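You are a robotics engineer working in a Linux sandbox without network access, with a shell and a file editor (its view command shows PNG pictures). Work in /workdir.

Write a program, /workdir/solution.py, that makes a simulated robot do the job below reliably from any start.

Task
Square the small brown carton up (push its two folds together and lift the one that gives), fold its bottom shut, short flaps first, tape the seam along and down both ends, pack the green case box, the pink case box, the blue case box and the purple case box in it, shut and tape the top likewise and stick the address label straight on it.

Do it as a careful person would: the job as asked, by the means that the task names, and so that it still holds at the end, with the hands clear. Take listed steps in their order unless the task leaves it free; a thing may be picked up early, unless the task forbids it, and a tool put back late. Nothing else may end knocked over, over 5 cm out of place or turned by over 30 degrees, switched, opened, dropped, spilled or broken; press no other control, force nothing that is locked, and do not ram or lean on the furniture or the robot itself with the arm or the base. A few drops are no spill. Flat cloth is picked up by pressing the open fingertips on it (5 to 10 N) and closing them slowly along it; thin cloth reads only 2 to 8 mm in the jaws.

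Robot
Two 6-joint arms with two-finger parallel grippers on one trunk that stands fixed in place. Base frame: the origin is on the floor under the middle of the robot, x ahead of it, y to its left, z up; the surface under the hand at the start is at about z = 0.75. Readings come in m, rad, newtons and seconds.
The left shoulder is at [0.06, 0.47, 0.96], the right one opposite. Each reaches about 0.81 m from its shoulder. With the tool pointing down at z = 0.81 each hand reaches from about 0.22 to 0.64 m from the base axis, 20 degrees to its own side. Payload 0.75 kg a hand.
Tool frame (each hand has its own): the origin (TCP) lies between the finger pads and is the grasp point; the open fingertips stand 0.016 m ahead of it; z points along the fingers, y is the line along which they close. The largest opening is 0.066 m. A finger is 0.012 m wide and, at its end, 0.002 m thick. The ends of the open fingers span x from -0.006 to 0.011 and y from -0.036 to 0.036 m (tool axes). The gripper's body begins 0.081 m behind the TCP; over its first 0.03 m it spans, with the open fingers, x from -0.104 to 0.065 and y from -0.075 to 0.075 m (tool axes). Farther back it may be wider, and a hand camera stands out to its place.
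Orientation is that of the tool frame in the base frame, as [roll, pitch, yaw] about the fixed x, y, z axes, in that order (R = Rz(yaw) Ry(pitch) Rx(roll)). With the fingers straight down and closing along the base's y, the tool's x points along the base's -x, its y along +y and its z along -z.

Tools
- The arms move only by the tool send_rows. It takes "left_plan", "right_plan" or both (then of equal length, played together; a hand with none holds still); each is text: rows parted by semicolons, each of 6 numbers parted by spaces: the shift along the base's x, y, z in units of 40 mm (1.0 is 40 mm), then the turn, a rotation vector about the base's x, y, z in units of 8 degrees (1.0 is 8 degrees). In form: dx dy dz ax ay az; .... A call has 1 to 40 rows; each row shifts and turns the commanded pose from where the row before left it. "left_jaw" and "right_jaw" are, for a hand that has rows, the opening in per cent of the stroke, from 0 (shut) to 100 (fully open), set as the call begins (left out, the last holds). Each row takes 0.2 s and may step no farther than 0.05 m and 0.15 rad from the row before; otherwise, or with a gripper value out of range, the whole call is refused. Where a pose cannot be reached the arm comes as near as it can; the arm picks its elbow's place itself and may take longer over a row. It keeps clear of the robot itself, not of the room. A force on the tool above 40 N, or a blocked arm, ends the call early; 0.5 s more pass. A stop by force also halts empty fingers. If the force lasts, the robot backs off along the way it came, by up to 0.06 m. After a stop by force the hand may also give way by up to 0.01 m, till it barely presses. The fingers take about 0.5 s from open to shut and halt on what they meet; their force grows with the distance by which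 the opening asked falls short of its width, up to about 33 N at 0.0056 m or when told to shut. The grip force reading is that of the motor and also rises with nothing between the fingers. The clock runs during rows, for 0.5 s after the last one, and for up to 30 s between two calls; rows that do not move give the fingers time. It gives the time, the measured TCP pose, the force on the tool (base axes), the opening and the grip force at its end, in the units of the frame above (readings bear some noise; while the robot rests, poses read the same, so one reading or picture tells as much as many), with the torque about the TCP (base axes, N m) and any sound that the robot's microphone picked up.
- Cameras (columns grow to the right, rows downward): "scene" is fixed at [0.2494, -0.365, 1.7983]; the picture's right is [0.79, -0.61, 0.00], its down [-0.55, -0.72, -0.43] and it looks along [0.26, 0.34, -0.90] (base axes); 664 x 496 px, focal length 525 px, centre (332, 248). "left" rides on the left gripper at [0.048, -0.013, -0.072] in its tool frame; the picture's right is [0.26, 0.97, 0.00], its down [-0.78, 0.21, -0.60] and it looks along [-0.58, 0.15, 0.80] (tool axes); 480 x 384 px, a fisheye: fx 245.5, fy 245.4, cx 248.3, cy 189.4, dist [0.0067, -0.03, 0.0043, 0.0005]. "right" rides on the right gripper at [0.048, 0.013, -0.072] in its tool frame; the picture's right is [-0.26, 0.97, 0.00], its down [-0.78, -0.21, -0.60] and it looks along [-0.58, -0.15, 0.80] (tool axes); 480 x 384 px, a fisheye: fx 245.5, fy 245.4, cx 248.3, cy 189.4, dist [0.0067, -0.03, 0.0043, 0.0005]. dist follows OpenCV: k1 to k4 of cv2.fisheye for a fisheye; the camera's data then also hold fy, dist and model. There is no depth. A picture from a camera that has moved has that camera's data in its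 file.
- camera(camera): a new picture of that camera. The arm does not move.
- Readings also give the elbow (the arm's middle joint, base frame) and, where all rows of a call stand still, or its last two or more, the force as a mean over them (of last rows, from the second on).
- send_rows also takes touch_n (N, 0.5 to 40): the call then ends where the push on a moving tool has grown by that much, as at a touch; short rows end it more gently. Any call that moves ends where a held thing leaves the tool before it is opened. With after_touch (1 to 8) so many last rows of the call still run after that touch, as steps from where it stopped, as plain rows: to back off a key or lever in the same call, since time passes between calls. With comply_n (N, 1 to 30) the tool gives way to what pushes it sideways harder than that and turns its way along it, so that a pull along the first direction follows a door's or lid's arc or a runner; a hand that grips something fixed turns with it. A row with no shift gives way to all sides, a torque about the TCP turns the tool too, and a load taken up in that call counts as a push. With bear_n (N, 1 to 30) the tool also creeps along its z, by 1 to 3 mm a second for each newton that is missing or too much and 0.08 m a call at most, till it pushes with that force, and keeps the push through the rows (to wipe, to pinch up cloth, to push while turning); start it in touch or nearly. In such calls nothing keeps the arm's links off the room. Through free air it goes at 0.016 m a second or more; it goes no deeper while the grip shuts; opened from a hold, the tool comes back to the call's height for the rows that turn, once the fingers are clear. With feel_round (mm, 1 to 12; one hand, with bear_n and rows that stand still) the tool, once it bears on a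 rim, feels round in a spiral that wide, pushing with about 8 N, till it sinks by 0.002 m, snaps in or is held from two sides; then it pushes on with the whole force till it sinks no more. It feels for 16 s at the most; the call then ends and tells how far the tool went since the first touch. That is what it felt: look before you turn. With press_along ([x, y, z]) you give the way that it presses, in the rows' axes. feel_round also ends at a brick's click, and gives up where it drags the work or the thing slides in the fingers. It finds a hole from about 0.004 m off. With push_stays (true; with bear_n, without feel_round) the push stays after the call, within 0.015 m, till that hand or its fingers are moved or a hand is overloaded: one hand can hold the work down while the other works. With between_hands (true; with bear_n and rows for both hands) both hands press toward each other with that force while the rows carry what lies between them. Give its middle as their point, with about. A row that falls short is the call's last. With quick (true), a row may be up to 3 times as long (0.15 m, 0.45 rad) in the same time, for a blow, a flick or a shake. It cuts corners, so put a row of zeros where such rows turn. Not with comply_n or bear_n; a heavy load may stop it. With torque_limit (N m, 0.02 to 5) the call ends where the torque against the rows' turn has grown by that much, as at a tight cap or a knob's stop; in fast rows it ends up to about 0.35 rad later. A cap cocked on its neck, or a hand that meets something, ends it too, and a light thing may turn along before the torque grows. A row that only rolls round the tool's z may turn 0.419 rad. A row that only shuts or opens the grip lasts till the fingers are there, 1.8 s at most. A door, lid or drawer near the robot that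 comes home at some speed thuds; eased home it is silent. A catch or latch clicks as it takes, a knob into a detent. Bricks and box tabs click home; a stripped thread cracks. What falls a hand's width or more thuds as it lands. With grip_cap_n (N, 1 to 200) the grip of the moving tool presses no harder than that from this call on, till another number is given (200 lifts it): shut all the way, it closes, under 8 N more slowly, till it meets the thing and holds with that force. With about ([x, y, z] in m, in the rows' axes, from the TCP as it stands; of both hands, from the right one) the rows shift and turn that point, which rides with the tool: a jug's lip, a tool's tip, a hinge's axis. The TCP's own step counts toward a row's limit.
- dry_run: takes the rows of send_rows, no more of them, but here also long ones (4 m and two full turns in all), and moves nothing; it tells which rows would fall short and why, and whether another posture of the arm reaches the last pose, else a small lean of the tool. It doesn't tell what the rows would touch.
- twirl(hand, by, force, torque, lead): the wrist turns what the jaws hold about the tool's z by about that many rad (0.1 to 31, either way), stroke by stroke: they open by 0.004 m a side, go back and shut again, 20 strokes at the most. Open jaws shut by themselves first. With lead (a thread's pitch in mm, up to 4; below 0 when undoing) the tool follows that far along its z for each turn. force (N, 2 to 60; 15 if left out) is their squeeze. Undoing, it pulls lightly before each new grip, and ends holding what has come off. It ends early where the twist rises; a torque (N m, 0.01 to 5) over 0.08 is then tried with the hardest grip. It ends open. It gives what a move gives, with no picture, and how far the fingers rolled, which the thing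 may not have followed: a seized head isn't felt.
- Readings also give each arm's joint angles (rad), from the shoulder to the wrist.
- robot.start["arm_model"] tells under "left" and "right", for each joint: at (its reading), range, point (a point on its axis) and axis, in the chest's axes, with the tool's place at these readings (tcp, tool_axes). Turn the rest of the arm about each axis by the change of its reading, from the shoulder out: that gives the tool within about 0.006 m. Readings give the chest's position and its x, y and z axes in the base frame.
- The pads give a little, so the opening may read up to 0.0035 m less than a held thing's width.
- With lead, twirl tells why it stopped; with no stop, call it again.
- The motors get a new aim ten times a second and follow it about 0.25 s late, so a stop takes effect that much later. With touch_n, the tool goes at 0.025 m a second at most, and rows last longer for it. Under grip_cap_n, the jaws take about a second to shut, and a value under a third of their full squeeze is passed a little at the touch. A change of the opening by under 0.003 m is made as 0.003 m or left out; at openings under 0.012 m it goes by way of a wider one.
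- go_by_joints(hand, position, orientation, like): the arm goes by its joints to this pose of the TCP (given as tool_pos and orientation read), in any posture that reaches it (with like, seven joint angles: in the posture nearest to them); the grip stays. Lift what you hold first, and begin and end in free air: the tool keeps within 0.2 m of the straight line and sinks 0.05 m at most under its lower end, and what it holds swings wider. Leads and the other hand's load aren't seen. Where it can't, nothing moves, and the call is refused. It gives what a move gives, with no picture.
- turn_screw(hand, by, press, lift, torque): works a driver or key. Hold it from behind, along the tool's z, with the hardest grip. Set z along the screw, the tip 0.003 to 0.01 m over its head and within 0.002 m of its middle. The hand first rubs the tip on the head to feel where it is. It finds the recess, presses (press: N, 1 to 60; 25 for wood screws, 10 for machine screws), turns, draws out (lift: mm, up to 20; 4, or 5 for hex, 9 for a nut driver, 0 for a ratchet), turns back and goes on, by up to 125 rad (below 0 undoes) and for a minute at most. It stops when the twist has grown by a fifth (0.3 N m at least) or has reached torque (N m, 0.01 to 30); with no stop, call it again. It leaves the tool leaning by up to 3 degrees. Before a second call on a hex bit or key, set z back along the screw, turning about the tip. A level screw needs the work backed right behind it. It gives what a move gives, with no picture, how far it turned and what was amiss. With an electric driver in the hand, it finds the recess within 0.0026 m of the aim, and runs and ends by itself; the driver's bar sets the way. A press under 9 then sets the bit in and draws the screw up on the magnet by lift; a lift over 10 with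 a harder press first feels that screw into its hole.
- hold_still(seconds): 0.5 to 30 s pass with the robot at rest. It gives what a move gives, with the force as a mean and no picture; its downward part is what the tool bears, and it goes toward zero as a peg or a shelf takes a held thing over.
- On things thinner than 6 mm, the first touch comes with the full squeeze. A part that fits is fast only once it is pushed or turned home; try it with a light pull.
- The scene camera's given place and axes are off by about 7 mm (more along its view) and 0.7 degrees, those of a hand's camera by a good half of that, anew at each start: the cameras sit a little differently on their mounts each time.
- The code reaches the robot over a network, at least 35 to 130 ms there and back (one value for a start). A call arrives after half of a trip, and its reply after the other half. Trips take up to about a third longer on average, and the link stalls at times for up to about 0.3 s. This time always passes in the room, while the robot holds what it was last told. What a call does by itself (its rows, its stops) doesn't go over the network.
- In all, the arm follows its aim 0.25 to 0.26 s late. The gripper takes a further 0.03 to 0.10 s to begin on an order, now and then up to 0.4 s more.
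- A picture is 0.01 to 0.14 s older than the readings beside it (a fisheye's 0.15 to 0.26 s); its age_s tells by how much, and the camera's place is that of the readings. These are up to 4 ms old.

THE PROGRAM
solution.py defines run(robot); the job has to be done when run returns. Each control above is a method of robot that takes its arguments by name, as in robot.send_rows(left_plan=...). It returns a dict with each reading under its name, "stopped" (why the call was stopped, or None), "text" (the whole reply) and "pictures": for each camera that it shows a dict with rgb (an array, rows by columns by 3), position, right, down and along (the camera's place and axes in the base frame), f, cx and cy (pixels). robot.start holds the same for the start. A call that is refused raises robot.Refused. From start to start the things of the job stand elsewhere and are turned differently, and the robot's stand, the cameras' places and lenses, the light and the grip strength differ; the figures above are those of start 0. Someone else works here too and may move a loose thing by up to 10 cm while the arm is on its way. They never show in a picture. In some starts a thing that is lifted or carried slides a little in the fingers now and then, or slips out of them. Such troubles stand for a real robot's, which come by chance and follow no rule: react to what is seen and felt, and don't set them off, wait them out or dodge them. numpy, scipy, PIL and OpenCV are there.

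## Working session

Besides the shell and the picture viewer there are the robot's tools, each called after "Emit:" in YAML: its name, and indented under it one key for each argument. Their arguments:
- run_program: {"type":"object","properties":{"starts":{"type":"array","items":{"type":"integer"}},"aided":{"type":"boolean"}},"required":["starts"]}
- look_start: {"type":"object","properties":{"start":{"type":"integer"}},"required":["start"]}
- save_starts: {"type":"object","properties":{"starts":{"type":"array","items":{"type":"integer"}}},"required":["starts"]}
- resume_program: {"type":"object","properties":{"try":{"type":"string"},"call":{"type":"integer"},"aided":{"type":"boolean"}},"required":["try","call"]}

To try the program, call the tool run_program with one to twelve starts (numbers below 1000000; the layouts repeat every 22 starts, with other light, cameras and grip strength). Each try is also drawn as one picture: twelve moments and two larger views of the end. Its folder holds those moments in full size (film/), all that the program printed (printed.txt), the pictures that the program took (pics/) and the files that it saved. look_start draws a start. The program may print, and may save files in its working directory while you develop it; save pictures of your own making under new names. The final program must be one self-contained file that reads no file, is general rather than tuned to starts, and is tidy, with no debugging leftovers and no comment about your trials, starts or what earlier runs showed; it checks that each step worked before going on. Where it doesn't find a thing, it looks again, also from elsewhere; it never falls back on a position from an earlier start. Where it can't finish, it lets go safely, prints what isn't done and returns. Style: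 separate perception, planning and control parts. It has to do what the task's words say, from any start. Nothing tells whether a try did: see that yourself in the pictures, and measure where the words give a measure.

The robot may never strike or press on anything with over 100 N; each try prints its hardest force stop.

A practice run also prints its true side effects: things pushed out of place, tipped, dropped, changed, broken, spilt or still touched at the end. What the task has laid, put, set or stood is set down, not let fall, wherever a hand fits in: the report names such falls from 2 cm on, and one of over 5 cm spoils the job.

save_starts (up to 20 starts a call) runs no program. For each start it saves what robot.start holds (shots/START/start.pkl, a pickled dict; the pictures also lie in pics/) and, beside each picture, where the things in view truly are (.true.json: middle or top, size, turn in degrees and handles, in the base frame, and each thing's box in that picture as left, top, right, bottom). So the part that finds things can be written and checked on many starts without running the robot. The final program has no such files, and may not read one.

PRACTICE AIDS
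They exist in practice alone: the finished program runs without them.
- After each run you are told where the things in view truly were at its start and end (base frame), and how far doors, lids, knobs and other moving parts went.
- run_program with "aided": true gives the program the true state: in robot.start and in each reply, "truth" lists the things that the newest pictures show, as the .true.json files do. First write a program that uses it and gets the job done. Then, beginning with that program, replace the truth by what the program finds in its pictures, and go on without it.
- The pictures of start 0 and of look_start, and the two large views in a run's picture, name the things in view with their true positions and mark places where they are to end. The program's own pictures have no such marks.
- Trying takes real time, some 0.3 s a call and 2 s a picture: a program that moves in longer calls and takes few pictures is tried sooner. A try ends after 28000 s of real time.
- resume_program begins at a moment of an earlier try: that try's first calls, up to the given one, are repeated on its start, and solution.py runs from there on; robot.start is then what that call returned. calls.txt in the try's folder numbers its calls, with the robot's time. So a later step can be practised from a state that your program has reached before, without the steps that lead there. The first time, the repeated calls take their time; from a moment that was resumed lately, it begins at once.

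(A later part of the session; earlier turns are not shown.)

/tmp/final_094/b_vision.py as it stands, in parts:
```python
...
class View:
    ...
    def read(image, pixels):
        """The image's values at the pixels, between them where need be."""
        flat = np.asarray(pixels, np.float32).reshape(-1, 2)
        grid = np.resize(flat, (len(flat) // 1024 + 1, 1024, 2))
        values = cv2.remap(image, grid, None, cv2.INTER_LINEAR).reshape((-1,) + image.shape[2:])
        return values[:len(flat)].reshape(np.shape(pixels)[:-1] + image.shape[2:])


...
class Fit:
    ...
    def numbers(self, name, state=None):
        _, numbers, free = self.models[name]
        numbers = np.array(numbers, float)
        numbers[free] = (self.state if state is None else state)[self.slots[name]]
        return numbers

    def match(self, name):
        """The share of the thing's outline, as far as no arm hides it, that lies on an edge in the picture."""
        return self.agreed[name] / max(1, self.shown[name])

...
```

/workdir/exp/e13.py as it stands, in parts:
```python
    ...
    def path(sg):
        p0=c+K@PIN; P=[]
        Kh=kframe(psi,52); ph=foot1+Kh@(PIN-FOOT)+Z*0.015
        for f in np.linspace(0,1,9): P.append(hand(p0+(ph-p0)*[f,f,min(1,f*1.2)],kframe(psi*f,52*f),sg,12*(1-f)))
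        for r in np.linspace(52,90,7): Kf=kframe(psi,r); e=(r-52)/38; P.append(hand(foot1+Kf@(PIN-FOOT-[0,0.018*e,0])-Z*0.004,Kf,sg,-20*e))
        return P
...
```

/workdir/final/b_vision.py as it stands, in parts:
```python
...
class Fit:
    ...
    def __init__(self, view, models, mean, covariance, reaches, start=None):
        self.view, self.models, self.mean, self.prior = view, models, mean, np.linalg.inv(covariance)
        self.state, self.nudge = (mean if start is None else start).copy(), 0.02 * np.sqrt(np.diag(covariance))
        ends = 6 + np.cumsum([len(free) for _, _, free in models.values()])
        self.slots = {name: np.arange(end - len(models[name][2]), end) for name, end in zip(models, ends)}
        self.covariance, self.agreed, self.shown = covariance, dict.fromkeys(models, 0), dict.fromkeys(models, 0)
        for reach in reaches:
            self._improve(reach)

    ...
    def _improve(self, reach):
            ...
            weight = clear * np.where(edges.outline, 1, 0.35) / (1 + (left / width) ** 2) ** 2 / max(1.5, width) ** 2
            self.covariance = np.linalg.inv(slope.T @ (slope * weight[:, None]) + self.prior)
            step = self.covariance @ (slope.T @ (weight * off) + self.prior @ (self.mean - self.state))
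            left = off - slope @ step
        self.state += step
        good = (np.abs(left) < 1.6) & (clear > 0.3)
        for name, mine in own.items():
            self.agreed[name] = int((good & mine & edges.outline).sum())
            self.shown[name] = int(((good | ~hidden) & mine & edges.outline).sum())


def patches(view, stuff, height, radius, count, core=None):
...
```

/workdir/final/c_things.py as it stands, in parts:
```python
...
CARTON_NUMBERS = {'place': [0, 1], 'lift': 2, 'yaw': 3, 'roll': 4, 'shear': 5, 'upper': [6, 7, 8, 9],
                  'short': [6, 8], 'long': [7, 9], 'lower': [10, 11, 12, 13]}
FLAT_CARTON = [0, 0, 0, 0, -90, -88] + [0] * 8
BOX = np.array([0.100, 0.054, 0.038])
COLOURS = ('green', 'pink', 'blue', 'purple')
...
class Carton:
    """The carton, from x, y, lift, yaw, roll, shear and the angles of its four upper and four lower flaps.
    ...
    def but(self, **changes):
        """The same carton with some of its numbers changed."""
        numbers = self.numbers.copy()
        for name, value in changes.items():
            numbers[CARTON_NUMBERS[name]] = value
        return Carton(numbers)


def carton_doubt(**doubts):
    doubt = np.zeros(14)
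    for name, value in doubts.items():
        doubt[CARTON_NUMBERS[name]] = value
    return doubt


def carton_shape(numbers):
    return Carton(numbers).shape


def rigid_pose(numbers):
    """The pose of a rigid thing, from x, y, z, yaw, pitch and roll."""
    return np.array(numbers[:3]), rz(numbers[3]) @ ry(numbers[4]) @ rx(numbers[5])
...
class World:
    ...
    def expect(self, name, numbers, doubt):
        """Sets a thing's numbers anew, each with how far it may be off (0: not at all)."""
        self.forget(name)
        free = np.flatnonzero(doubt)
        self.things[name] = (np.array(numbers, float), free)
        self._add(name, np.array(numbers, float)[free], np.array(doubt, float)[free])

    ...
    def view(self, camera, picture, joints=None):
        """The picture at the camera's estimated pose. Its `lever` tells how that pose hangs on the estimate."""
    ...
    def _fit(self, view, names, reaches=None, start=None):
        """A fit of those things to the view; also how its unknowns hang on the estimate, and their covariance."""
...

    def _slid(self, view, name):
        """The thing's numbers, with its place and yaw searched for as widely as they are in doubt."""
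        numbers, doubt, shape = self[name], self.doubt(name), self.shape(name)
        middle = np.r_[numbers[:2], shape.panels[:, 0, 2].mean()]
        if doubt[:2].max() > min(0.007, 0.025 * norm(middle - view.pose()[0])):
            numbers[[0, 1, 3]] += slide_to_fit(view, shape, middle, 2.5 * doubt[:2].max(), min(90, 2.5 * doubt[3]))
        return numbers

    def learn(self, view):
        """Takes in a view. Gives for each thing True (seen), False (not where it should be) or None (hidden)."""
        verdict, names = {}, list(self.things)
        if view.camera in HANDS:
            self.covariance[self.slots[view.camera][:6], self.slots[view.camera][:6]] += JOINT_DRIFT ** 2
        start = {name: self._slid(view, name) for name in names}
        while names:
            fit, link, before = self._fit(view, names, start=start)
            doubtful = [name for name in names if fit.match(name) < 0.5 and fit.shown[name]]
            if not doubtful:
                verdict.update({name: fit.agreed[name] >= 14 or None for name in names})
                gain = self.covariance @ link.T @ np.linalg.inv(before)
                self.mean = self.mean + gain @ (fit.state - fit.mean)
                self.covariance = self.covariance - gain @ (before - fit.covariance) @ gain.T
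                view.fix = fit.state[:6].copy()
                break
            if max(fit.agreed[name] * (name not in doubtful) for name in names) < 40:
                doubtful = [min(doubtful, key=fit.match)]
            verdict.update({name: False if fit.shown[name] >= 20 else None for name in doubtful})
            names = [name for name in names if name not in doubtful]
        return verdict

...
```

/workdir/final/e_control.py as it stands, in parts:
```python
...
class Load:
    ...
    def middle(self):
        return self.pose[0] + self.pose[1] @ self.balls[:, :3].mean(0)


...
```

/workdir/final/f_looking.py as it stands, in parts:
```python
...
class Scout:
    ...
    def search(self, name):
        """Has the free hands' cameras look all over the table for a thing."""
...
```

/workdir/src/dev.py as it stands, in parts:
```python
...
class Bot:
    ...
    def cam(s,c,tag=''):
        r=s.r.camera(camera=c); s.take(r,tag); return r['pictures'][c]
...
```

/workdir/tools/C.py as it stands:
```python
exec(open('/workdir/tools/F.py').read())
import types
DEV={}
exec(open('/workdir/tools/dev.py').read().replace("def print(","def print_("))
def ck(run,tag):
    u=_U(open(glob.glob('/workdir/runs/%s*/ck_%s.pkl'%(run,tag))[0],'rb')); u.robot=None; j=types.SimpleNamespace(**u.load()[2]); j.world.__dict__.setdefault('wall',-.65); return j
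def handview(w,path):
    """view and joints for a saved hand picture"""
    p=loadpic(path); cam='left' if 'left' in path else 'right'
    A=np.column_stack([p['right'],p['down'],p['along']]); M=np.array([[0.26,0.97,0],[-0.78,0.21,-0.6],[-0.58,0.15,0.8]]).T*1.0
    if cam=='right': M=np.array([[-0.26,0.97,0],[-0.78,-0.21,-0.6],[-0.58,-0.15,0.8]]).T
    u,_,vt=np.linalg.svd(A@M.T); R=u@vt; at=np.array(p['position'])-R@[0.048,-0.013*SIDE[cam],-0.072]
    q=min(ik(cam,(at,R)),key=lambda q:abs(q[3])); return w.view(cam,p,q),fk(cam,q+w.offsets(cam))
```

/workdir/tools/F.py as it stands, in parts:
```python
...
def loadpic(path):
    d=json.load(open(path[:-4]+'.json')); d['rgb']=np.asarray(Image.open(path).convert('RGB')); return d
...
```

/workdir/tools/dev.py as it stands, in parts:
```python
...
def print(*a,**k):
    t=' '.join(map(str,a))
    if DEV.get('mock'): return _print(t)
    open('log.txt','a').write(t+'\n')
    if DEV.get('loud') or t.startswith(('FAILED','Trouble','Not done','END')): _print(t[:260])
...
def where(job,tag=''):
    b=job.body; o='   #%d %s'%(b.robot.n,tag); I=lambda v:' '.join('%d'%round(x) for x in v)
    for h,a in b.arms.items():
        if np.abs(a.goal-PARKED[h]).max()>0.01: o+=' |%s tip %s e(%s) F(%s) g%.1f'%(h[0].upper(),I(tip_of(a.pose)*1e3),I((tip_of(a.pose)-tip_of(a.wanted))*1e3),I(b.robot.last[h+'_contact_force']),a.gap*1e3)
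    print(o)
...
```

```bash
cd /workdir && python3 - <<'E'
import sys; sys.path.insert(0,'tools'); from ed import *
sub('c','''            numbers[CARTON_NUMBERS[name]] = value
        return Carton(numbers)
''','''            numbers[CARTON_NUMBERS[name]] = value
        return Carton(numbers)

    def turned_over(self):
        return self.but(roll=0, shear=-self.shear, upper=self.lower[[0, 3, 2, 1]], lower=self.upper[[0, 3, 2, 1]])

    def after_mishap(self):
        """The states in which a step that went wrong may have left it."""
        states = []
        if self.numbers[6:].max() < 20:
            states += [self.but(roll=-90, shear=shear) for shear in (-88, -70, -50, -25, 0)] + [self.but(roll=0, shear=0)]
        if self.upper.min() > 85 and self.lower.max() < 45:
            states += [self.but(roll=roll) for roll in (0, -90, 90)] + [self.turned_over()]
        if not self.roll:
            states += [self.but(upper=(short, near, short, far)) for short, near, far in FOLDS]
        return states
''')
sub('c',"BOX = np.array","FOLDS = ((0, 0, 0), (40, 0, 0), (78, 0, 0), (87, 20, 0), (87, 45, 0), (87, 54, 25), (88, 54, 54), (90, 90, 90))\nBOX = np.array")
E
cat > tools/hyp.py <<'E'
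import os; os.environ['OMP_NUM_THREADS']='1'
exec(open('/workdir/tools/C.py').read())
def pic_before(run,n,c='scene'):
    d=glob.glob('/workdir/runs/%s*'%run)[0]; cam=[int(l.split()[0]) for l in open(d+'/calls.txt') if l.split()[0].isdigit() and 'camera' in l]
    pics=sorted([f for f in glob.glob(d+'/pics/*.png') if not os.path.basename(f).startswith('000')],key=lambda f:int(os.path.basename(f).split('_')[0])); cam=cam[-len(pics):]
    return [f for k,f in zip(cam,pics) if k<=n and c in os.path.basename(f)][-1]
def call_of(run,tag): return int(re.search(r'== %s #(\d+)'%tag,open(glob.glob('/workdir/runs/%s*/log.txt'%run)[0]).read())[1])
E
cat > /tmp/t.py <<'E'
exec(open('/workdir/tools/hyp.py').read())
def one(a):
    run,before,after=a; j=ck(run,after); w=j.world; true=Carton(w['carton']); last=Carton(ck(run,before).world['carton']); v=w.view('scene',loadpic(pic_before(run,call_of(run,after))))
    res=[]; t=time.time()
    for c in last.after_mishap():
        flat=c.shear<-80
        doubt=carton_doubt(place=.03,yaw=10,shear=8 if c.roll else 3,upper=8*(not c.roll))
        tr=copy.deepcopy(w); tr.expect('carton',c.but(place=true.middle[:2]+[.02,-.02],yaw=true.yaw+6).numbers,doubt)
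        f=tr._fit(v,['carton'],(16,10,6,4,3),{'carton':tr._slid(v,'carton')})[0]; res.append((f.match('carton')**3*f.agreed['carton'],f.match('carton'),f.numbers('carton')))
    res.sort(key=lambda r:-r[0]); ok=[np.abs((r[2]-true.numbers)[4:]).max()<14 for r in res]
    wrong=[r for r,o in zip(res,ok) if not o]; right=[r for r,o in zip(res,ok) if o]
    return '%s %-14s %s right %s wrong %d/%.2f %s %.0fs'%(run[4:],after,'ok ' if ok[0] else 'BAD','%d/%.2f'%right[0][:2] if right else '-',*wrong[0][:2],np.round(wrong[0][2][4:10]).astype(int),time.time()-t)
from multiprocessing import Pool
T=[('094_start%d'%s,a,b) for s in (4,7,9) for a,b in (('survey','fetch'),('survey','square'),('square','stand'),('stand','bottom_short'),('bottom_short','bottom_fork'),('bottom_fork','bottom_long'),('bottom_inspect','slide_to_flip'),('slide_to_flip','flip'),('top_short','top_fork'),('top_fork','top_long'),('top_long','top_inspect'))]
with Pool(2) as P:
    for o in P.imap(one,T): print(o)
E
python3 /tmp/t.py
```

```text
start4 fetch          ok  right 159/0.99 wrong 11/0.54 [-90 -37   0   0   0   0] 1s
start4 square         ok  right 161/1.00 wrong 15/0.54 [-90 -20   0   0   0   0] 1s
start4 stand          ok  right 90/0.75 wrong 10/0.49 [-90 -75   0  -1   0   0] 1s
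start4 bottom_short   ok  right 143/0.93 wrong 91/0.87 [ 0 -1 84 49 82 -2] 2s
start4 bottom_fork    ok  right 157/0.98 wrong 63/0.76 [ 0 -1 77  2 81 -2] 1s
start4 bottom_long    BAD right 160/0.99 wrong 164/0.95 [ 0  1 87 54 87 22] 1s
start4 slide_to_flip  BAD right 74/0.76 wrong 89/0.81 [ 0 -2  0  0  0  1] 1s
start4 flip           ok  right 134/0.94 wrong 83/0.81 [ 0  3 90 87 88 89] 1s
start4 top_fork       ok  right 153/0.99 wrong 116/0.91 [  0   2   3 -12  21   0] 1s
start4 top_long       ok  right 160/1.00 wrong 139/0.95 [ 0  2 84 50 88 21] 1s
start4 top_inspect    ok  right 169/0.97 wrong 117/0.85 [ 0  2 87 52 86 45] 1s
start7 fetch          ok  right 130/0.96 wrong 3/0.37 [-90 -29   0   0   0   0] 1s
start7 square         ok  right 135/0.97 wrong 34/0.56 [ 0  2  3  2  4 -1] 1s
start7 stand          ok  right 172/0.90 wrong 19/0.62 [-90 -14   1   0   0   0] 1s
start7 bottom_short   ok  right 234/0.93 wrong 197/0.92 [ 0  0 82 19 83 -2] 1s
start7 bottom_fork    ok  right 178/0.97 wrong 127/0.86 [ 0 -2 80  0 82 -1] 1s
start7 bottom_long    ok  right 243/0.98 wrong 191/0.91 [ 0 -1 87 52 87 12] 1s
start7 slide_to_flip  BAD right 129/0.84 wrong 163/0.82 [ 0 -3 76  1 76 12] 1s
start7 flip           ok  right 83/0.78 wrong 52/0.63 [ 0  2 33 -5 40  0] 1s
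start7 top_fork       BAD right 146/0.98 wrong 169/0.96 [ 0  2 39 -2 40  1] 1s
start7 top_long       BAD right 167/0.99 wrong 188/0.97 [ 0  2 75 -2 74 13] 1s
start7 top_inspect    BAD right 112/0.96 wrong 201/0.94 [ 0  2 38  6 44  5] 1s
start9 fetch          ok  right 137/1.00 wrong 56/0.79 [-90 -64   0   0   0   0] 1s
start9 square         ok  right 99/0.86 wrong 30/0.52 [ 0  0  9  9  9 -6] 1s
start9 stand          ok  right 185/0.93 wrong 6/0.45 [-90  -5   0   0   0   0] 1s
start9 bottom_short   ok  right 191/0.96 wrong 163/0.95 [ 0  0 82 29 82  0] 1s
start9 bottom_fork    ok  right 180/0.97 wrong 127/0.86 [ 0  1 79 -1 81  0] 1s
start9 bottom_long    ok  right 193/0.98 wrong 146/0.91 [ 0  1 87 53 87 16] 1s
start9 slide_to_flip  ok  right 156/0.96 wrong 112/0.82 [ 0 -2 85 54 87 16] 1s
start9 flip           ok  right 154/0.97 wrong 125/0.82 [ 0  2 76 -3 78 15] 1s
start9 top_fork       BAD right 158/0.98 wrong 202/0.96 [ 0  2  9 -4  6  0] 1s
start9 top_long       BAD right 161/0.98 wrong 215/0.95 [ 0  2  9 -4  7 15] 1s
start9 top_inspect    BAD right 103/0.93 wrong 136/0.89 [ 0  2 87 22 85 10] 1s
```

```bash
cd /workdir && python3 - <<'E'
import sys; sys.path.insert(0,'tools'); from ed import *
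sub('b',"""            self.shown[name] = int(((good | ~hidden) & mine & edges.outline).sum())
""","""            self.shown[name] = int(((good | ~hidden) & mine & edges.outline).sum())
        self.merit = good.sum() - (~good & ~hidden) @ np.where(edges.outline, K_OUT, K_IN)
""")
sub('b',"        for reach in reaches:\n","        self.merit = 0.0\n        for reach in reaches:\n")
sub('c',"""                gain = self.covariance @ link.T @ np.linalg.inv(before)
                self.mean = self.mean + gain @ (fit.state - fit.mean)
                self.covariance = self.covariance - gain @ (before - fit.covariance) @ gain.T
""","""                self._take(fit, link, before)
""")
sub('c',"    def _slid(self","""    def _take(self, fit, link, before):
        gain = self.covariance @ link.T @ np.linalg.inv(before)
        self.mean = self.mean + gain @ (fit.state - fit.mean)
        self.covariance = self.covariance - gain @ (before - fit.covariance) @ gain.T

    def _slid(self""")
sub('b',"        self.merit = good.sum() - (~good & ~hidden) @ np.where(edges.outline, K_OUT, K_IN)\n","        self.merit = np.array([(good & edges.outline).sum(), (good & ~edges.outline).sum(), (~good & ~hidden & edges.outline).sum(), (~good & ~hidden & ~edges.outline).sum()])\n")
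E
cat > /tmp/t.py <<'E'
exec(open('/workdir/tools/hyp.py').read())
def views_before(run,tag,w):
    n=call_of(run,tag); d=glob.glob('/workdir/runs/%s*'%run)[0]; out={}
    for k in range(n,0,-1):
        f='%s/look%03d.pkl'%(d,k)
        if os.path.exists(f):
            W,given,fix,cam,rd=pickle.load(open(f,'rb'))
            if cam not in out: out[cam]=w.view(cam,loadpic(pic_before(run,k,cam)),rd.get(cam))
            if len(out)==3: return [out[c] for c in ('scene','left','right')]
def one(a):
    run,after=a; j=ck(run,after); w=j.world; true=Carton(w['carton']); vs=views_before(run,after,w); res=[]
    for c in true.after_mishap():
        doubt=carton_doubt(place=.01,yaw=4,shear=8 if c.roll else 3,upper=8*(not c.roll))
        tr=copy.deepcopy(w); tr.expect('carton',c.but(place=true.middle[:2]+[.004,-.004],yaw=true.yaw+2).numbers,doubt); m=[]
        for v in vs:
            f=tr._fit(v,['carton'],None,{'carton':tr._slid(v,'carton')}); tr._take(*f); m.append(f[0].merit)
        res.append((np.array(m),tr['carton'],np.abs((tr['carton']-true.numbers)[4:]).max()))
    return run,after,res
from multiprocessing import Pool
T=[('094_start%d'%s,b) for s in (4,7,8,9) for b in ('bottom_short','bottom_fork','bottom_long','slide_to_bottom_gun','slide_to_flip','slide_to_top_short','top_short','top_fork','top_long','slide_to_top_gun')]
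with Pool(2) as P: R=P.map(one,T)
pickle.dump(R,open('/tmp/R.pkl','wb'))
for wt in ([1,1,-1,-1],[1,1,-3,-1],[1,1,-3,-2],[1,1,-5,-3],[1,2,-4,-2],[0,1,-3,-1],[0,1,-3,-2],[0,0,-3,-1],[.3,1,-3,-3],[0,0,-1,-1]):
    mg=[]
    for run,after,res in R:
        s=[(m.sum(0)@wt,e) for m,n,e in res]; mg.append((max([x for x,e in s if e<12],default=-999)-max(x for x,e in s if e>=12))/np.abs(wt).sum()*4)
    print(wt,np.round(np.sort(mg)[:10]).astype(int),int(np.median(mg)))
E
python3 /tmp/t.py
```

```text
[1, 1, -1, -1] [-1336   -64    11    19   136   152   154   175   175   176] 229
[1, 1, -3, -1] [-801  -20   35   74  138  141  142  155  159  173] 242
[1, 1, -3, -2] [-595  -37   30  106  114  115  151  157  158  163] 246
[1, 1, -5, -3] [-298  -26   37  100  106  118  129  140  145  158] 242
[1, 2, -4, -2] [-503  -41    9   61  133  151  151  156  166  166] 239
[0, 1, -3, -1] [-636  -23    7   94  125  129  142  146  150  150] 248
[0, 1, -3, -2] [-423  -42    5  101  104  123  124  143  166  167] 237
[0, 0, -3, -1] [-637   17   52   62   75   89   97  102  124  129] 218
[0.3, 1, -3, -3] [-326  -53   11   76   84  116  118  126  135  144] 234
[0, 0, -1, -1] [-1542   -34    16    18    34    40    52    64    70    86] 205
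```

```bash
cd /workdir && wc -l final/*.py && cat build.py && ls tools runs | tail -80
```

```text
   152 final/a_geometry.py
   364 final/b_vision.py
   344 final/c_things.py
   215 final/d_planning.py
   262 final/e_control.py
   110 final/f_looking.py
   325 final/g_boxes.py
   239 final/h_erecting.py
   123 final/i_folding.py
   220 final/j_taping.py
    83 final/k_label.py
   103 final/y_job.py
  2540 total
#!/usr/bin/env python3
"""build.py [final] | [from=RUNNO:step] [until=step] [trace=a,b] [truths=1] [looks=1] [extra=file]"""
import sys,glob,pickle,re
src=''.join(open(f).read() for f in sorted(glob.glob('/workdir/final/[a-y]_*.py')))
if sys.argv[1:]!=['final']:
    D=dict(a.split('=') for a in sys.argv[1:])
    for k in D:
        if D[k].isdigit(): D[k]=int(D[k])
    if 'trace' in D: D['trace']=D['trace'].split(',')
    if 'from' in D:
        no,step=D.pop('from').split(':'); d=glob.glob('/workdir/runs/%s*'%(no if '_' in no else no.zfill(3)))
        d=[x for x in d if x.endswith(no)] if '_' in no else d; assert len(d)==1,d
        D['resume']=d[0]+'/ck_%s.pkl'%step
        print('resume',d[0].split('/')[-1],re.search(r'== %s #(\d+)'%step,open((glob.glob(d[0]+'/log.txt')+[d[0]+'/printed.txt'])[0]).read()).group(1))
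    src+='\nDEV=%r\n'%D+open('/workdir/tools/dev.py').read()
    if 'extra' in D: src+=open(D['extra']).read()
open('/workdir/solution.py','w').write(src)
055_start7
056_start1
057_start1
058_start1
059_start1
060_start1
061_start1
062_start1
063_start1
064_start1
065_start1
066_start1
067_start1
068_start1
069_start1
070_start1
071_start1
072_start1
073_start1
074_start1
075_start1
076_start1
077_start1
078_start1
079_start1
080_start1
081_start1
082_start1
083_start0
083_start2
083_start3
084_start0
085_start0
086_start0
087_start2
088_start0
089_start2
090_start2
091_start2
092_start2
093_start2
094_start4
094_start5
094_start6
094_start7
094_start8
094_start9
095_start6

tools:
C.py
F.py
T.py
calfit.py
calmodel.py
crop.py
dev.py
ed.py
ends.py
geo.py
hyp.py
jfit.py
jfit2.py
jfit3.py
lg.sh
lk.py
mock.py
mock2.py
mock_hooks.py
pc.py
pics.py
pp.py
restfit.py
sheet.py
sweep.py
t_cal.py
t_dims.py
t_dims2.py
t_find.py
tab.py
```

```bash
cd /workdir && cat final/a_geometry.py final/b_vision.py
```

```text
"""Squares up a flat carton, tapes its bottom, packs four boxes, tapes its top and labels it.

Parts: geometry and the arm's model; perception (edge models fitted to pictures);
planning (hand poses and free ways); control (moves, presses); the steps of the job.
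Lengths are in metres, angles in degrees unless they are joint angles or rotation vectors.
"""
import collections
import contextlib
import copy
import functools
import heapq
import itertools
import math
import re

import cv2
import numpy as np
from scipy.linalg import block_diag
from scipy.spatial.distance import cdist
from scipy.spatial.transform import Rotation

# ======================================================================================
# Geometry
# ======================================================================================

X, Y, Z = np.eye(3)
TABLE = 0.75
HANDS = ('left', 'right')
SIDE = {'left': 1, 'right': -1}
OTHER = {'left': 'right', 'right': 'left'}


class Trouble(Exception):
    """A step could not be done."""


def sin(a):
    return math.sin(math.radians(a))


def cos(a):
    return math.cos(math.radians(a))


def norm(v):
    return float(np.linalg.norm(v))


def unit(v):
    return np.asarray(v, float) / norm(v)


def level(v):
    return unit([v[0], v[1], 0.0])


def heading(v):
    return math.degrees(math.atan2(v[1], v[0]))


def wrap(a, period=360.0):
    return (a + period / 2) % period - period / 2


def rx(a):
    return np.array([[1, 0, 0], [0, cos(a), -sin(a)], [0, sin(a), cos(a)]])


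def ry(a):
    return np.array([[cos(a), 0, sin(a)], [0, 1, 0], [-sin(a), 0, cos(a)]])


def rz(a):
    return np.array([[cos(a), -sin(a), 0], [sin(a), cos(a), 0], [0, 0, 1]])


def turn(vector):
    return cv2.Rodrigues(np.asarray(vector, float))[0]


def rotvec(R):
    return Rotation.from_matrix(R).as_rotvec()


def frame(z, y):
    """Axes with the given z, and y as near to the given one as can be."""
    z = unit(z)
    y = unit(y - z * np.dot(y, z))
    return np.column_stack([np.cross(y, z), y, z])


# ---- The arms: six joints each, the last three meeting in the wrist ---------------------

UPPER_ARM = np.array([0.06, 0.0, 0.30])
FOREARM = 0.30
WRIST_TO_TCP = 0.20
LINK_TO_TOOL = np.array([[0, 0, 1], [0, 1, 0], [-1, 0, 0.0]])
JOINT_MIN = np.array([-3.054, -1.815, 0.035, -3.054, -1.832, -3.054])
JOINT_MAX = np.array([3.054, 1.221, 3.106, 3.054, 2.199, 3.054])


def shoulder(hand):
    return np.array([0.06, 0.47 * SIDE[hand], 0.96])


def chain(hand, q):
    """The tool's pose, and a point on each joint's axis with that axis."""
    way = -SIDE[hand]
    a = np.degrees(q)
    R1 = rz(way * a[0])
    elbow = shoulder(hand) + R1 @ ry(a[1]) @ UPPER_ARM
    R3 = R1 @ ry(a[1] + a[2] - 90)
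    wrist = elbow + R3[:, 0] * FOREARM
    R4 = R3 @ rx(way * a[3])
    R6 = R4 @ ry(a[4]) @ rx(way * a[5])
    points = np.array([shoulder(hand), shoulder(hand), elbow, wrist, wrist, wrist])
    axes = np.array([way * Z, R1[:, 1], R1[:, 1], way * R3[:, 0], R4[:, 1], way * R6[:, 0]])
    return (wrist + R6[:, 0] * WRIST_TO_TCP, R6 @ LINK_TO_TOOL), points, axes


def fk(hand, q):
    return chain(hand, q)[0]


def stretch(hand, pose):
    """How far the wrist is from the shoulder."""
    return norm(pose[0] - WRIST_TO_TCP * pose[1][:, 2] - shoulder(hand))


def ik(hand, pose):
    """All joint angles within range that give the pose, elbow up."""
    p, R = pose
    way = -SIDE[hand]
    w = p - WRIST_TO_TCP * R[:, 2] - shoulder(hand)
    out, far, upper = math.hypot(w[0], w[1]), norm(w), norm(UPPER_ARM)
    if not 0.05 < far < upper + FOREARM:
        return []
    rise = math.atan2(w[2], out) + math.acos((upper ** 2 + far ** 2 - FOREARM ** 2) / (2 * upper * far))
    q2 = math.pi / 2 - rise - math.atan2(UPPER_ARM[0], UPPER_ARM[2])
    dip = math.atan2(upper * math.sin(rise) - w[2], out - upper * math.cos(rise))
    M = (rz(heading(w)) @ ry(math.degrees(dip))).T @ R @ LINK_TO_TOOL.T
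    found = []
    for g in (1, -1):
        q = np.array([way * math.radians(heading(w)), q2, dip + math.pi / 2 - q2,
                      way * math.atan2(g * M[1, 0], -g * M[2, 0]),
                      g * math.acos(np.clip(M[0, 0], -1, 1)),
                      way * math.atan2(g * M[0, 1], g * M[0, 2])])
        if (q >= JOINT_MIN).all() and (q <= JOINT_MAX).all():
            found.append(q)
    return found


# ======================================================================================
# Perception: pictures, and edge models fitted to them
# ======================================================================================

# Hues as (log red/green, log blue/green) under white light.
HUES = {'card': (0.20, -0.275), 'tape': (0.40, -0.80), 'red': (0.95, -0.06), 'green': (-0.65, -0.39),
        'pink': (0.37, 0.21), 'blue': (-0.36, 0.64), 'purple': (0.40, 0.73)}


def ramp(x, low, high):
    return np.clip((x - low) / (high - low), 0, 1)


class View:
    """A picture with its lens and the camera's pose; `fix` (a turn and a shift) corrects that pose."""

    def __init__(self, picture, pose, white=None):
        self.rgb = np.asarray(picture['rgb'])
        self.given, self.fix = pose, np.zeros(6)
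        self.focal = np.array([picture['f'], picture.get('fy', picture['f'])])
        self.middle = np.array([picture['cx'], picture['cy']]) - 0.5
        self.lens = np.array(picture['dist'], float) if picture.get('model') == 'fisheye' else None
        self.colour = cv2.GaussianBlur(self.rgb.astype(np.float32), (0, 0), 0.7) + 4
        self.white, bright = self._white(white)
        self.hue = np.log(self.colour[..., ::2] / self.colour[..., 1:2]) - self.white
        self.light = self.colour.mean(2) / bright
        self.maps = {}

    def _white(self, white):
        """The hue of white (found among the lightest pixels unless it is given), and its brightness."""
        c = self.colour[::4, ::4].reshape(-1, 3)
        c = c[c.max(1) < 257]
        hue, dimmest = np.log(c[:, ::2] / c[:, 1:2]), c.min(1)
        if white is None:
            white = np.median(hue[dimmest >= np.percentile(dimmest, 94)], 0)
        grey = (np.linalg.norm(hue - white, axis=1) < 0.1) & (dimmest > 0.5 * np.percentile(dimmest, 97))
        return white, np.percentile(c[grey].mean(1), 75) if grey.sum() > 50 else 190.0

    def like(self, stuff):
        """For each pixel, from 0 to 1, how much it looks like that stuff."""
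        if stuff not in self.maps:
            grey = 1 - ramp(np.linalg.norm(self.hue, axis=2), 0.16, 0.28)
            if stuff == 'dark':
                m = np.maximum(grey * (1 - ramp(self.light, 0.38, 0.50)), 1 - ramp(self.light, 0.10, 0.16))
            elif stuff == 'slate':
                m = grey * (1 - ramp(self.light, 0.55, 0.72))
            elif stuff == 'white':
                m = grey * ramp(self.light, 0.60, 0.85)
            else:
                size = norm(HUES[stuff])
                a, b = unit(HUES[stuff])
                along = self.hue[..., 0] * a + self.hue[..., 1] * b
                across = np.abs(self.hue[..., 0] * b - self.hue[..., 1] * a) / np.maximum(along, 0.1)
                least = 0.62 if stuff == 'tape' else 0.45
                m = (ramp(along / size, least, least + 0.25) * (1 - ramp(across, 0.26, 0.42))
                     * ramp(self.light, 0.10, 0.18))
            self.maps[stuff] = m.astype(np.float32)
        return self.maps[stuff]

    def discount(self, mask):
        """Takes those pixels as telling nothing about card."""
        self.maps.update(card=self.like('card') * (1 - mask) + mask / 2, dark=np.maximum(self.like('dark'), mask))

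    def pose(self, fix=None):
        fix = self.fix if fix is None else fix
        return self.given[0] + fix[3:], turn(fix[:3]) @ self.given[1]

    def _bend(self, angle):
        k, a2 = self.lens, angle * angle
        return 1 + a2 * (k[0] + a2 * (k[1] + a2 * (k[2] + a2 * k[3])))

    def project(self, points, fix=None):
        place, axes = self.pose(fix)
        P = (np.asarray(points, float) - place) @ axes
        if self.lens is None:
            return P[..., :2] / np.maximum(P[..., 2:], 1e-6) * self.focal + self.middle
        r = np.maximum(np.hypot(P[..., 0], P[..., 1]), 1e-9)
        angle = np.minimum(np.arctan2(r, P[..., 2]), 1.7)
        return P[..., :2] * (angle * self._bend(angle) / r)[..., None] * self.focal + self.middle

    def rays(self, pixels, fix=None):
        m = (np.asarray(pixels, float) - self.middle) / self.focal
        r = np.maximum(np.hypot(m[..., 0], m[..., 1]), 1e-9)
        angle = np.arctan(r) if self.lens is None else r
        if self.lens is not None:
            for _ in range(8):
                angle = np.minimum(r / self._bend(angle), 1.7)
        d = np.concatenate([m * (np.sin(angle) / r)[..., None], np.cos(angle)[..., None]], -1)
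        return d @ self.pose(fix)[1].T

    def on_level(self, pixels, height):
        place, d = self.pose()[0], self.rays(pixels)
        return place + d * ((height - place[2]) / np.minimum(d[..., 2], -1e-3))[..., None]

    def shows(self, pixels, margin=4):
        rows, columns = self.light.shape
        inside = ((pixels > margin) & (pixels < [columns - 1 - margin, rows - 1 - margin])).all(-1)
        if self.lens is None:
            return inside
        return inside & (np.linalg.norm(pixels - self.middle, axis=-1) < 0.98 * self.focal[0])

    @staticmethod
    def read(image, pixels):
        """The image's values at the pixels, between them where need be."""
        flat = np.asarray(pixels, np.float32).reshape(-1, 2)
        grid = np.resize(flat, (len(flat) // 1024 + 1, 1024, 2))
        values = cv2.remap(image, grid, None, cv2.INTER_LINEAR).reshape((-1,) + image.shape[2:])
        return values[:len(flat)].reshape(np.shape(pixels)[:-1] + image.shape[2:])


class Shape:
    """Flat panels, each a corner and two sides at right angles, with its stuff and thickness."""

    def __init__(self, panels, stuff, thick):
        self.panels, self.stuff, self.thick = np.asarray(panels, float), list(stuff), np.asarray(thick, float)
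        normals = np.cross(self.panels[:, 1], self.panels[:, 2])
        self.normals = normals / np.linalg.norm(normals, axis=1, keepdims=True)

    @classmethod
    def joined(cls, shapes):
        return cls(np.concatenate([s.panels for s in shapes]), sum((s.stuff for s in shapes), []),
                   np.concatenate([s.thick for s in shapes]))

    @classmethod
    def block(cls, middle, size, stuff='', axes=np.eye(3)):
        sides = axes.T * np.array(size)[:, None]
        corner = np.array(middle) - sides.sum(0) / 2
        return cls([(corner + sides[k] * end, sides[k - 1], sides[k - 2]) for k in range(3) for end in (0, 1)],
                   [stuff] * 6, [0] * 6)

    @classmethod
    def drum(cls, middle, radius, height, stuff, sides=14):
        """A cylinder about z, as a prism whose ends are each a fan of strips."""
        panels, half, radius = [], math.pi / sides * radius, radius * 0.993
        for k in range(sides):
            out, round_ = rz(360 * k / sides)[:, :2].T
            corner = np.array(middle) + out * radius - round_ * half - Z * height / 2
            panels.append((corner, 2 * half * round_, height * Z))
            if k < sides / 2:
                panels += [(corner + end * height * Z, 2 * half * round_, -2 * radius * out) for end in (0, 1)]
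        return cls(panels, [stuff] * len(panels), [0] * len(panels))

    def placed(self, place, axes):
        panels = self.panels @ axes.T
        panels[:, 0] += place
        return Shape(panels, self.stuff, self.thick)

    def points(self, panel, where):
        p = self.panels[panel]
        return p[:, 0] + p[:, 1] * where[:, :1] + p[:, 2] * where[:, 1:]

    def cast(self, origin, rays):
        """For each ray the distance to the first panel that it meets, and which that is (-1: none)."""
        corner = self.panels[:, 0] - origin
        slope = rays @ self.normals.T
        far = (corner * self.normals).sum(1) / np.where(np.abs(slope) < 1e-9, 1e-9, slope)
        hit = far > 0
        for side in (self.panels[:, 1], self.panels[:, 2]):
            share = (far * (rays @ side.T) - (corner * side).sum(1)) / (side * side).sum(1)
            hit &= (share >= 0) & (share <= 1)
        far = np.where(hit, far, np.inf)
        return far.min(1), np.where(hit.any(1), far.argmin(1), -1)

    def distance(self, points):
        """How far each point is from the nearest panel."""
        corner, square = self.panels[:, 0], 0.0
        for side in (self.panels[:, 1], self.panels[:, 2]):
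            length = np.linalg.norm(side, axis=1)
            along = (points @ side.T - (corner * side).sum(1)) / length
            square = square + (along - np.clip(along, 0, length)) ** 2
        square = square + (points @ self.normals.T - (corner * self.normals).sum(1)) ** 2
        return (np.sqrt(square) - self.thick / 2).min(-1)

    def rims(self, spacing):
        """Points along the panels' edges: panel, place on it, and the edge's direction there."""
        lengths = np.linalg.norm(self.panels[:, 1:], axis=2).ravel()
        counts = np.maximum(1, np.round(lengths / spacing)).astype(int)
        side = np.repeat(np.arange(len(counts)), counts)
        share = (np.arange(len(side)) - np.repeat(np.cumsum(counts) - counts, counts) + 0.5) / counts[side]
        side, share, end = np.tile(side, 2), np.tile(share, 2), np.repeat([0.0, 1.0], len(side))
        where = np.where(side[:, None] % 2, np.column_stack([end, share]), np.column_stack([share, end]))
        return side // 2, where, self.panels[side // 2, 1 + side % 2] / lengths[side, None]


class Edges:
    """The edges of a shape that a view should show, with the stuff on either side of them."""

    def __init__(self, view, shape, fix, spacing=0.008):
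        place = view.pose(fix)[0]
        panel, where, along = shape.rims(spacing)
        points = shape.points(panel, where)
        far = np.linalg.norm(points - place, axis=1)
        keep = np.flatnonzero(view.shows(view.project(points, fix)))
        keep = keep[shape.cast(place, (points[keep] - place) / far[keep, None])[0] > far[keep] - 0.002]
        keep = keep[np.unique(np.round(points[keep] * 2000), axis=0, return_index=True)[1]]
        panel, where, points = panel[keep], where[keep], points[keep]
        pixels = view.project(points, fix)
        tangent = view.project(points + 0.001 * along[keep], fix) - pixels
        across = tangent[:, ::-1] * [1, -1] / np.maximum(np.linalg.norm(tangent, axis=1, keepdims=True), 1e-9)
        rays = [view.rays(pixels + s * across, fix) for s in (-0.7, 0.7)]
        (far_a, a), (far_b, b) = [shape.cast(place, r) for r in rays]
        stuff = np.array(shape.stuff + [''])
        bent = np.abs((shape.normals[a] * shape.normals[b]).sum(1)) < 0.85
        apart = np.abs(np.minimum(far_a, 9) - np.minimum(far_b, 9)) > 0.015
        differ = stuff[a] != stuff[b]
        broad = [stuff[shape.cast(place, view.rays(pixels + s * across, fix))[1]] == stuff[side] for s, side in ((-3, a), (3, b))]
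        keep = (differ | ((a != b) & (bent | apart))) & broad[0] & broad[1]
        outward = (rays[1] - rays[0]) * ((b < 0) * 1.0 - (a < 0))[:, None]
        lift = np.sign((outward * shape.normals[panel]).sum(1)) * shape.thick[panel] / 2
        self.view, self.panel, self.where, self.across = view, panel[keep], where[keep], across[keep]
        self.lift, self.sides, self.outline = lift[keep], (stuff[a][keep], stuff[b][keep]), differ[keep]

    def points(self, shape, first=0, chosen=slice(None)):
        """The edge points on that shape, whose panels are counted from `first` on."""
        panel = self.panel[chosen] - first
        return shape.points(panel, self.where[chosen]) + shape.normals[panel] * self.lift[chosen, None]

    def search(self, pixels, reach):
        """Across each edge: how far off the picture's edge is, how clear it is, and whether an arm hides it."""
        view, steps = self.view, np.arange(-reach - 3, reach + 4)
        spots = pixels[:, None] + steps[None, :, None] * self.across[:, None]
        colour = np.log(view.read(view.colour, spots) + 10)
        change = np.linalg.norm(colour[:, 4:-2] - colour[:, 2:-4], axis=2)
        before, after = slice(1, -5), slice(5, -1)
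        agrees = np.zeros(change.shape)
        for stuff in (set(self.sides[0]) | set(self.sides[1])) - {''}:
            like = view.read(view.like(stuff), spots)
            a, b = (self.sides[0] == stuff)[:, None], (self.sides[1] == stuff)[:, None]
            step = (like[:, before] - like[:, after]) * (a * 1.0 - b)
            agrees = np.maximum(agrees, np.where(a & b, like[:, before] * like[:, after], step))
        dark = view.read(view.like('dark'), spots)
        a, b = [~np.isin(side, ('dark', 'slate'))[:, None] for side in self.sides]
        hidden = np.maximum(dark[:, before] * a, dark[:, after] * b)
        score = agrees * (1 - hidden) * change / (change + 0.15) * np.exp(-0.4 * (steps[3:-3] / reach) ** 2)
        row, best = np.arange(len(score)), score.argmax(1)
        for _ in range(3):
            best = np.clip(best, 1, score.shape[1] - 2)
            left, peak, right = [change[row, best + k] for k in (-1, 0, 1)]
            off = best - reach + np.clip(0.5 * (right - left) / np.maximum(2 * peak - left - right, 1e-6), -0.6, 0.6)
            best = best + np.argmax([left, peak, right], 0) - 1
        return off, ramp(score.max(1), 0.12, 0.35), hidden[:, reach] > 0.5


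class Fit:
    """The numbers of some models and a view's fix, fitted to the edges in that view.

    `models` maps names to (build, numbers, indices of the free numbers). The unknowns are the fix and then each
    model's free numbers; `mean` and `covariance` tell what is known of them before, and `state` starts there."""

    def __init__(self, view, models, mean, covariance, reaches, start=None):
        self.view, self.models, self.mean, self.prior = view, models, mean, np.linalg.inv(covariance)
        self.state, self.nudge = (mean if start is None else start).copy(), 0.02 * np.sqrt(np.diag(covariance))
        ends = 6 + np.cumsum([len(free) for _, _, free in models.values()])
        self.slots = {name: np.arange(end - len(models[name][2]), end) for name, end in zip(models, ends)}
        self.covariance, self.agreed, self.shown = covariance, dict.fromkeys(models, 0), dict.fromkeys(models, 0)
        self.merit = 0.0
        for reach in reaches:
            self._improve(reach)

    def numbers(self, name, state=None):
        _, numbers, free = self.models[name]
        numbers = np.array(numbers, float)
        numbers[free] = (self.state if state is None else state)[self.slots[name]]
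        return numbers

    def match(self, name):
        """The share of the thing's outline, as far as no arm hides it, that lies on an edge in the picture."""
        return self.agreed[name] / max(1, self.shown[name])

    def _improve(self, reach):
        view, fix = self.view, self.state[:6]
        shapes = {name: build(self.numbers(name)) for name, (build, _, _) in self.models.items()}
        whole = Shape.joined(list(shapes.values()))
        edges = Edges(view, whole, fix)
        if not len(edges.panel):
            return
        points = edges.points(whole)
        pixels = view.project(points, fix)
        off, clear, hidden = edges.search(pixels, reach)
        slope, nudges, own, first = np.zeros((len(off), len(self.state))), np.diag(self.nudge), {}, 0
        for j in range(6):
            slope[:, j] = ((view.project(points, fix + nudges[j, :6]) - pixels) * edges.across).sum(1)
        for name, shape in shapes.items():
            mine = own[name] = (edges.panel >= first) & (edges.panel < first + len(shape.panels))
            for j in self.slots[name] if mine.any() else ():
                moved = edges.points(self.models[name][0](self.numbers(name, self.state + nudges[j])), first, mine)
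                slope[mine, j] = ((view.project(moved, fix) - pixels[mine]) * edges.across[mine]).sum(1)
            first += len(shape.panels)
        slope /= self.nudge
        step, left = np.zeros(len(self.state)), off
        for width in np.array([0.6, 0.4, 0.28, 0.2, 0.2]) * max(reach, 4):
            weight = clear * np.where(edges.outline, 1, 0.35) / (1 + (left / width) ** 2) ** 2 / max(1.5, width) ** 2
            self.covariance = np.linalg.inv(slope.T @ (slope * weight[:, None]) + self.prior)
            step = self.covariance @ (slope.T @ (weight * off) + self.prior @ (self.mean - self.state))
            left = off - slope @ step
        self.state += step
        good = (np.abs(left) < 1.6) & (clear > 0.3)
        for name, mine in own.items():
            self.agreed[name] = int((good & mine & edges.outline).sum())
            self.shown[name] = int(((good | ~hidden) & mine & edges.outline).sum())
        self.merit = np.array([(good & edges.outline).sum(), (good & ~edges.outline).sum(), (~good & ~hidden & edges.outline).sum(), (~good & ~hidden & ~edges.outline).sum()])


def patches(view, stuff, height, radius, count, core=None):
    """The places on a level over the work table where that stuff makes a patch, maybe round a core of another."""
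    cell = 0.005
    grid = np.stack(np.broadcast_arrays(*np.ix_(np.arange(0.1, 0.9, cell), np.arange(-0.9, 0.7, cell)), height), -1)
    pixels = view.project(grid)
    usable = view.shows(pixels) & (grid[..., 0] > 0.25)

    def spread(what, share):
        return cv2.GaussianBlur(view.read(view.like(what), pixels) * usable, (0, 0), share * radius / cell)

    score = spread(stuff, 0.55) - spread(stuff, 1.3)
    score *= (spread(core, 0.2) if core else 1) * (np.abs(grid[..., 0] - 0.53) < 0.25)
    found = []
    while len(found) < count and score.max() > 0.02:
        found.append(grid.reshape(-1, 3)[score.argmax()])
        score[np.linalg.norm(grid - found[-1], axis=2) < radius] = 0
    return found


def table_rim(view):
    """The pixels of the wooden rim along the table's front, which has the card's hue."""
    xs, ys, tried = np.arange(0.15, 0.40, 0.002), np.arange(-0.7, 0.5, 0.01), []
    for slope in np.arange(-0.04, 0.041, 0.005):
        pixels = view.project(np.stack(np.broadcast_arrays(xs[:, None] + slope * ys, ys, TABLE), -1))
        usable = view.shows(pixels) * (1 - view.read(view.like('dark'), pixels))
        share = (view.read(view.like('card'), pixels) * usable).sum(1) / np.maximum(usable.sum(1), 25)
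        rise = share[4:] - share[:-4]
        outer = rise[:-25].argmax()
        inner = outer + 5 + rise[outer + 5:outer + 25].argmin()
        tried.append((rise[outer] - rise[inner], slope, xs[outer + 2], xs[inner + 2]))
    _, slope, outer, inner = max(tried)
    x, y, _ = view.on_level(np.indices(view.light.shape)[::-1].transpose(1, 2, 0), TABLE).transpose(2, 0, 1)
    return cv2.dilate(((x - slope * y > outer) & (x - slope * y < inner)).astype(np.float32), np.ones((3, 3)))


def slide_to_fit(view, shape, middle, shift, swing):
    """The level shift and the turn about `middle` that lay the shape's outline best on the picture."""
    edges, stuff = Edges(view, shape, view.fix, 0.014), shape.stuff[0]
    way = ((edges.sides[0] == stuff) & (edges.sides[1] == '')) * 1.0 - ((edges.sides[1] == stuff) & (edges.sides[0] == ''))
    if np.count_nonzero(way) < 6:
        return np.zeros(3)
    points = edges.points(shape)[way != 0]
    distance = norm(middle - view.pose()[0])
    step = min(0.008, max(0.03 * distance, shift / 12))
    blur = 0.6 * step * view.focal[0] / distance
    image = cv2.GaussianBlur(view.like(stuff), (0, 0), blur)
    pixels, far = view.project(points), np.linalg.norm(points - view.pose()[0], axis=1, keepdims=True)
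    out = (view.rays(pixels + 1.2 * blur * (edges.across * way[:, None])[way != 0]) - view.rays(pixels)) * far
    line = np.arange(-round(shift / step), round(shift / step) + 1) * step
    shifts = np.array([(a, b, 0) for a in line for b in line if math.hypot(a, b) <= shift + step / 2])
    turns = round(math.radians(swing) * np.linalg.norm((points - middle)[:, :2], axis=1).max() / step / 1.4)
    best, result = -1.0, np.zeros(3)
    for angle in np.arange(-turns, turns + 1) * swing / max(turns, 1):
        inner, outer = [view.read(image, view.project(middle + (points - middle + s * out) @ rz(angle).T + shifts[:, None]))
                        for s in (-1, 1)]
        score = (inner - outer).mean(1) - 0.15 * np.linalg.norm(shifts, axis=1)
        if score.max() > best:
            best, result = score.max(), np.array([*shifts[score.argmax()][:2], angle])
    return result
```

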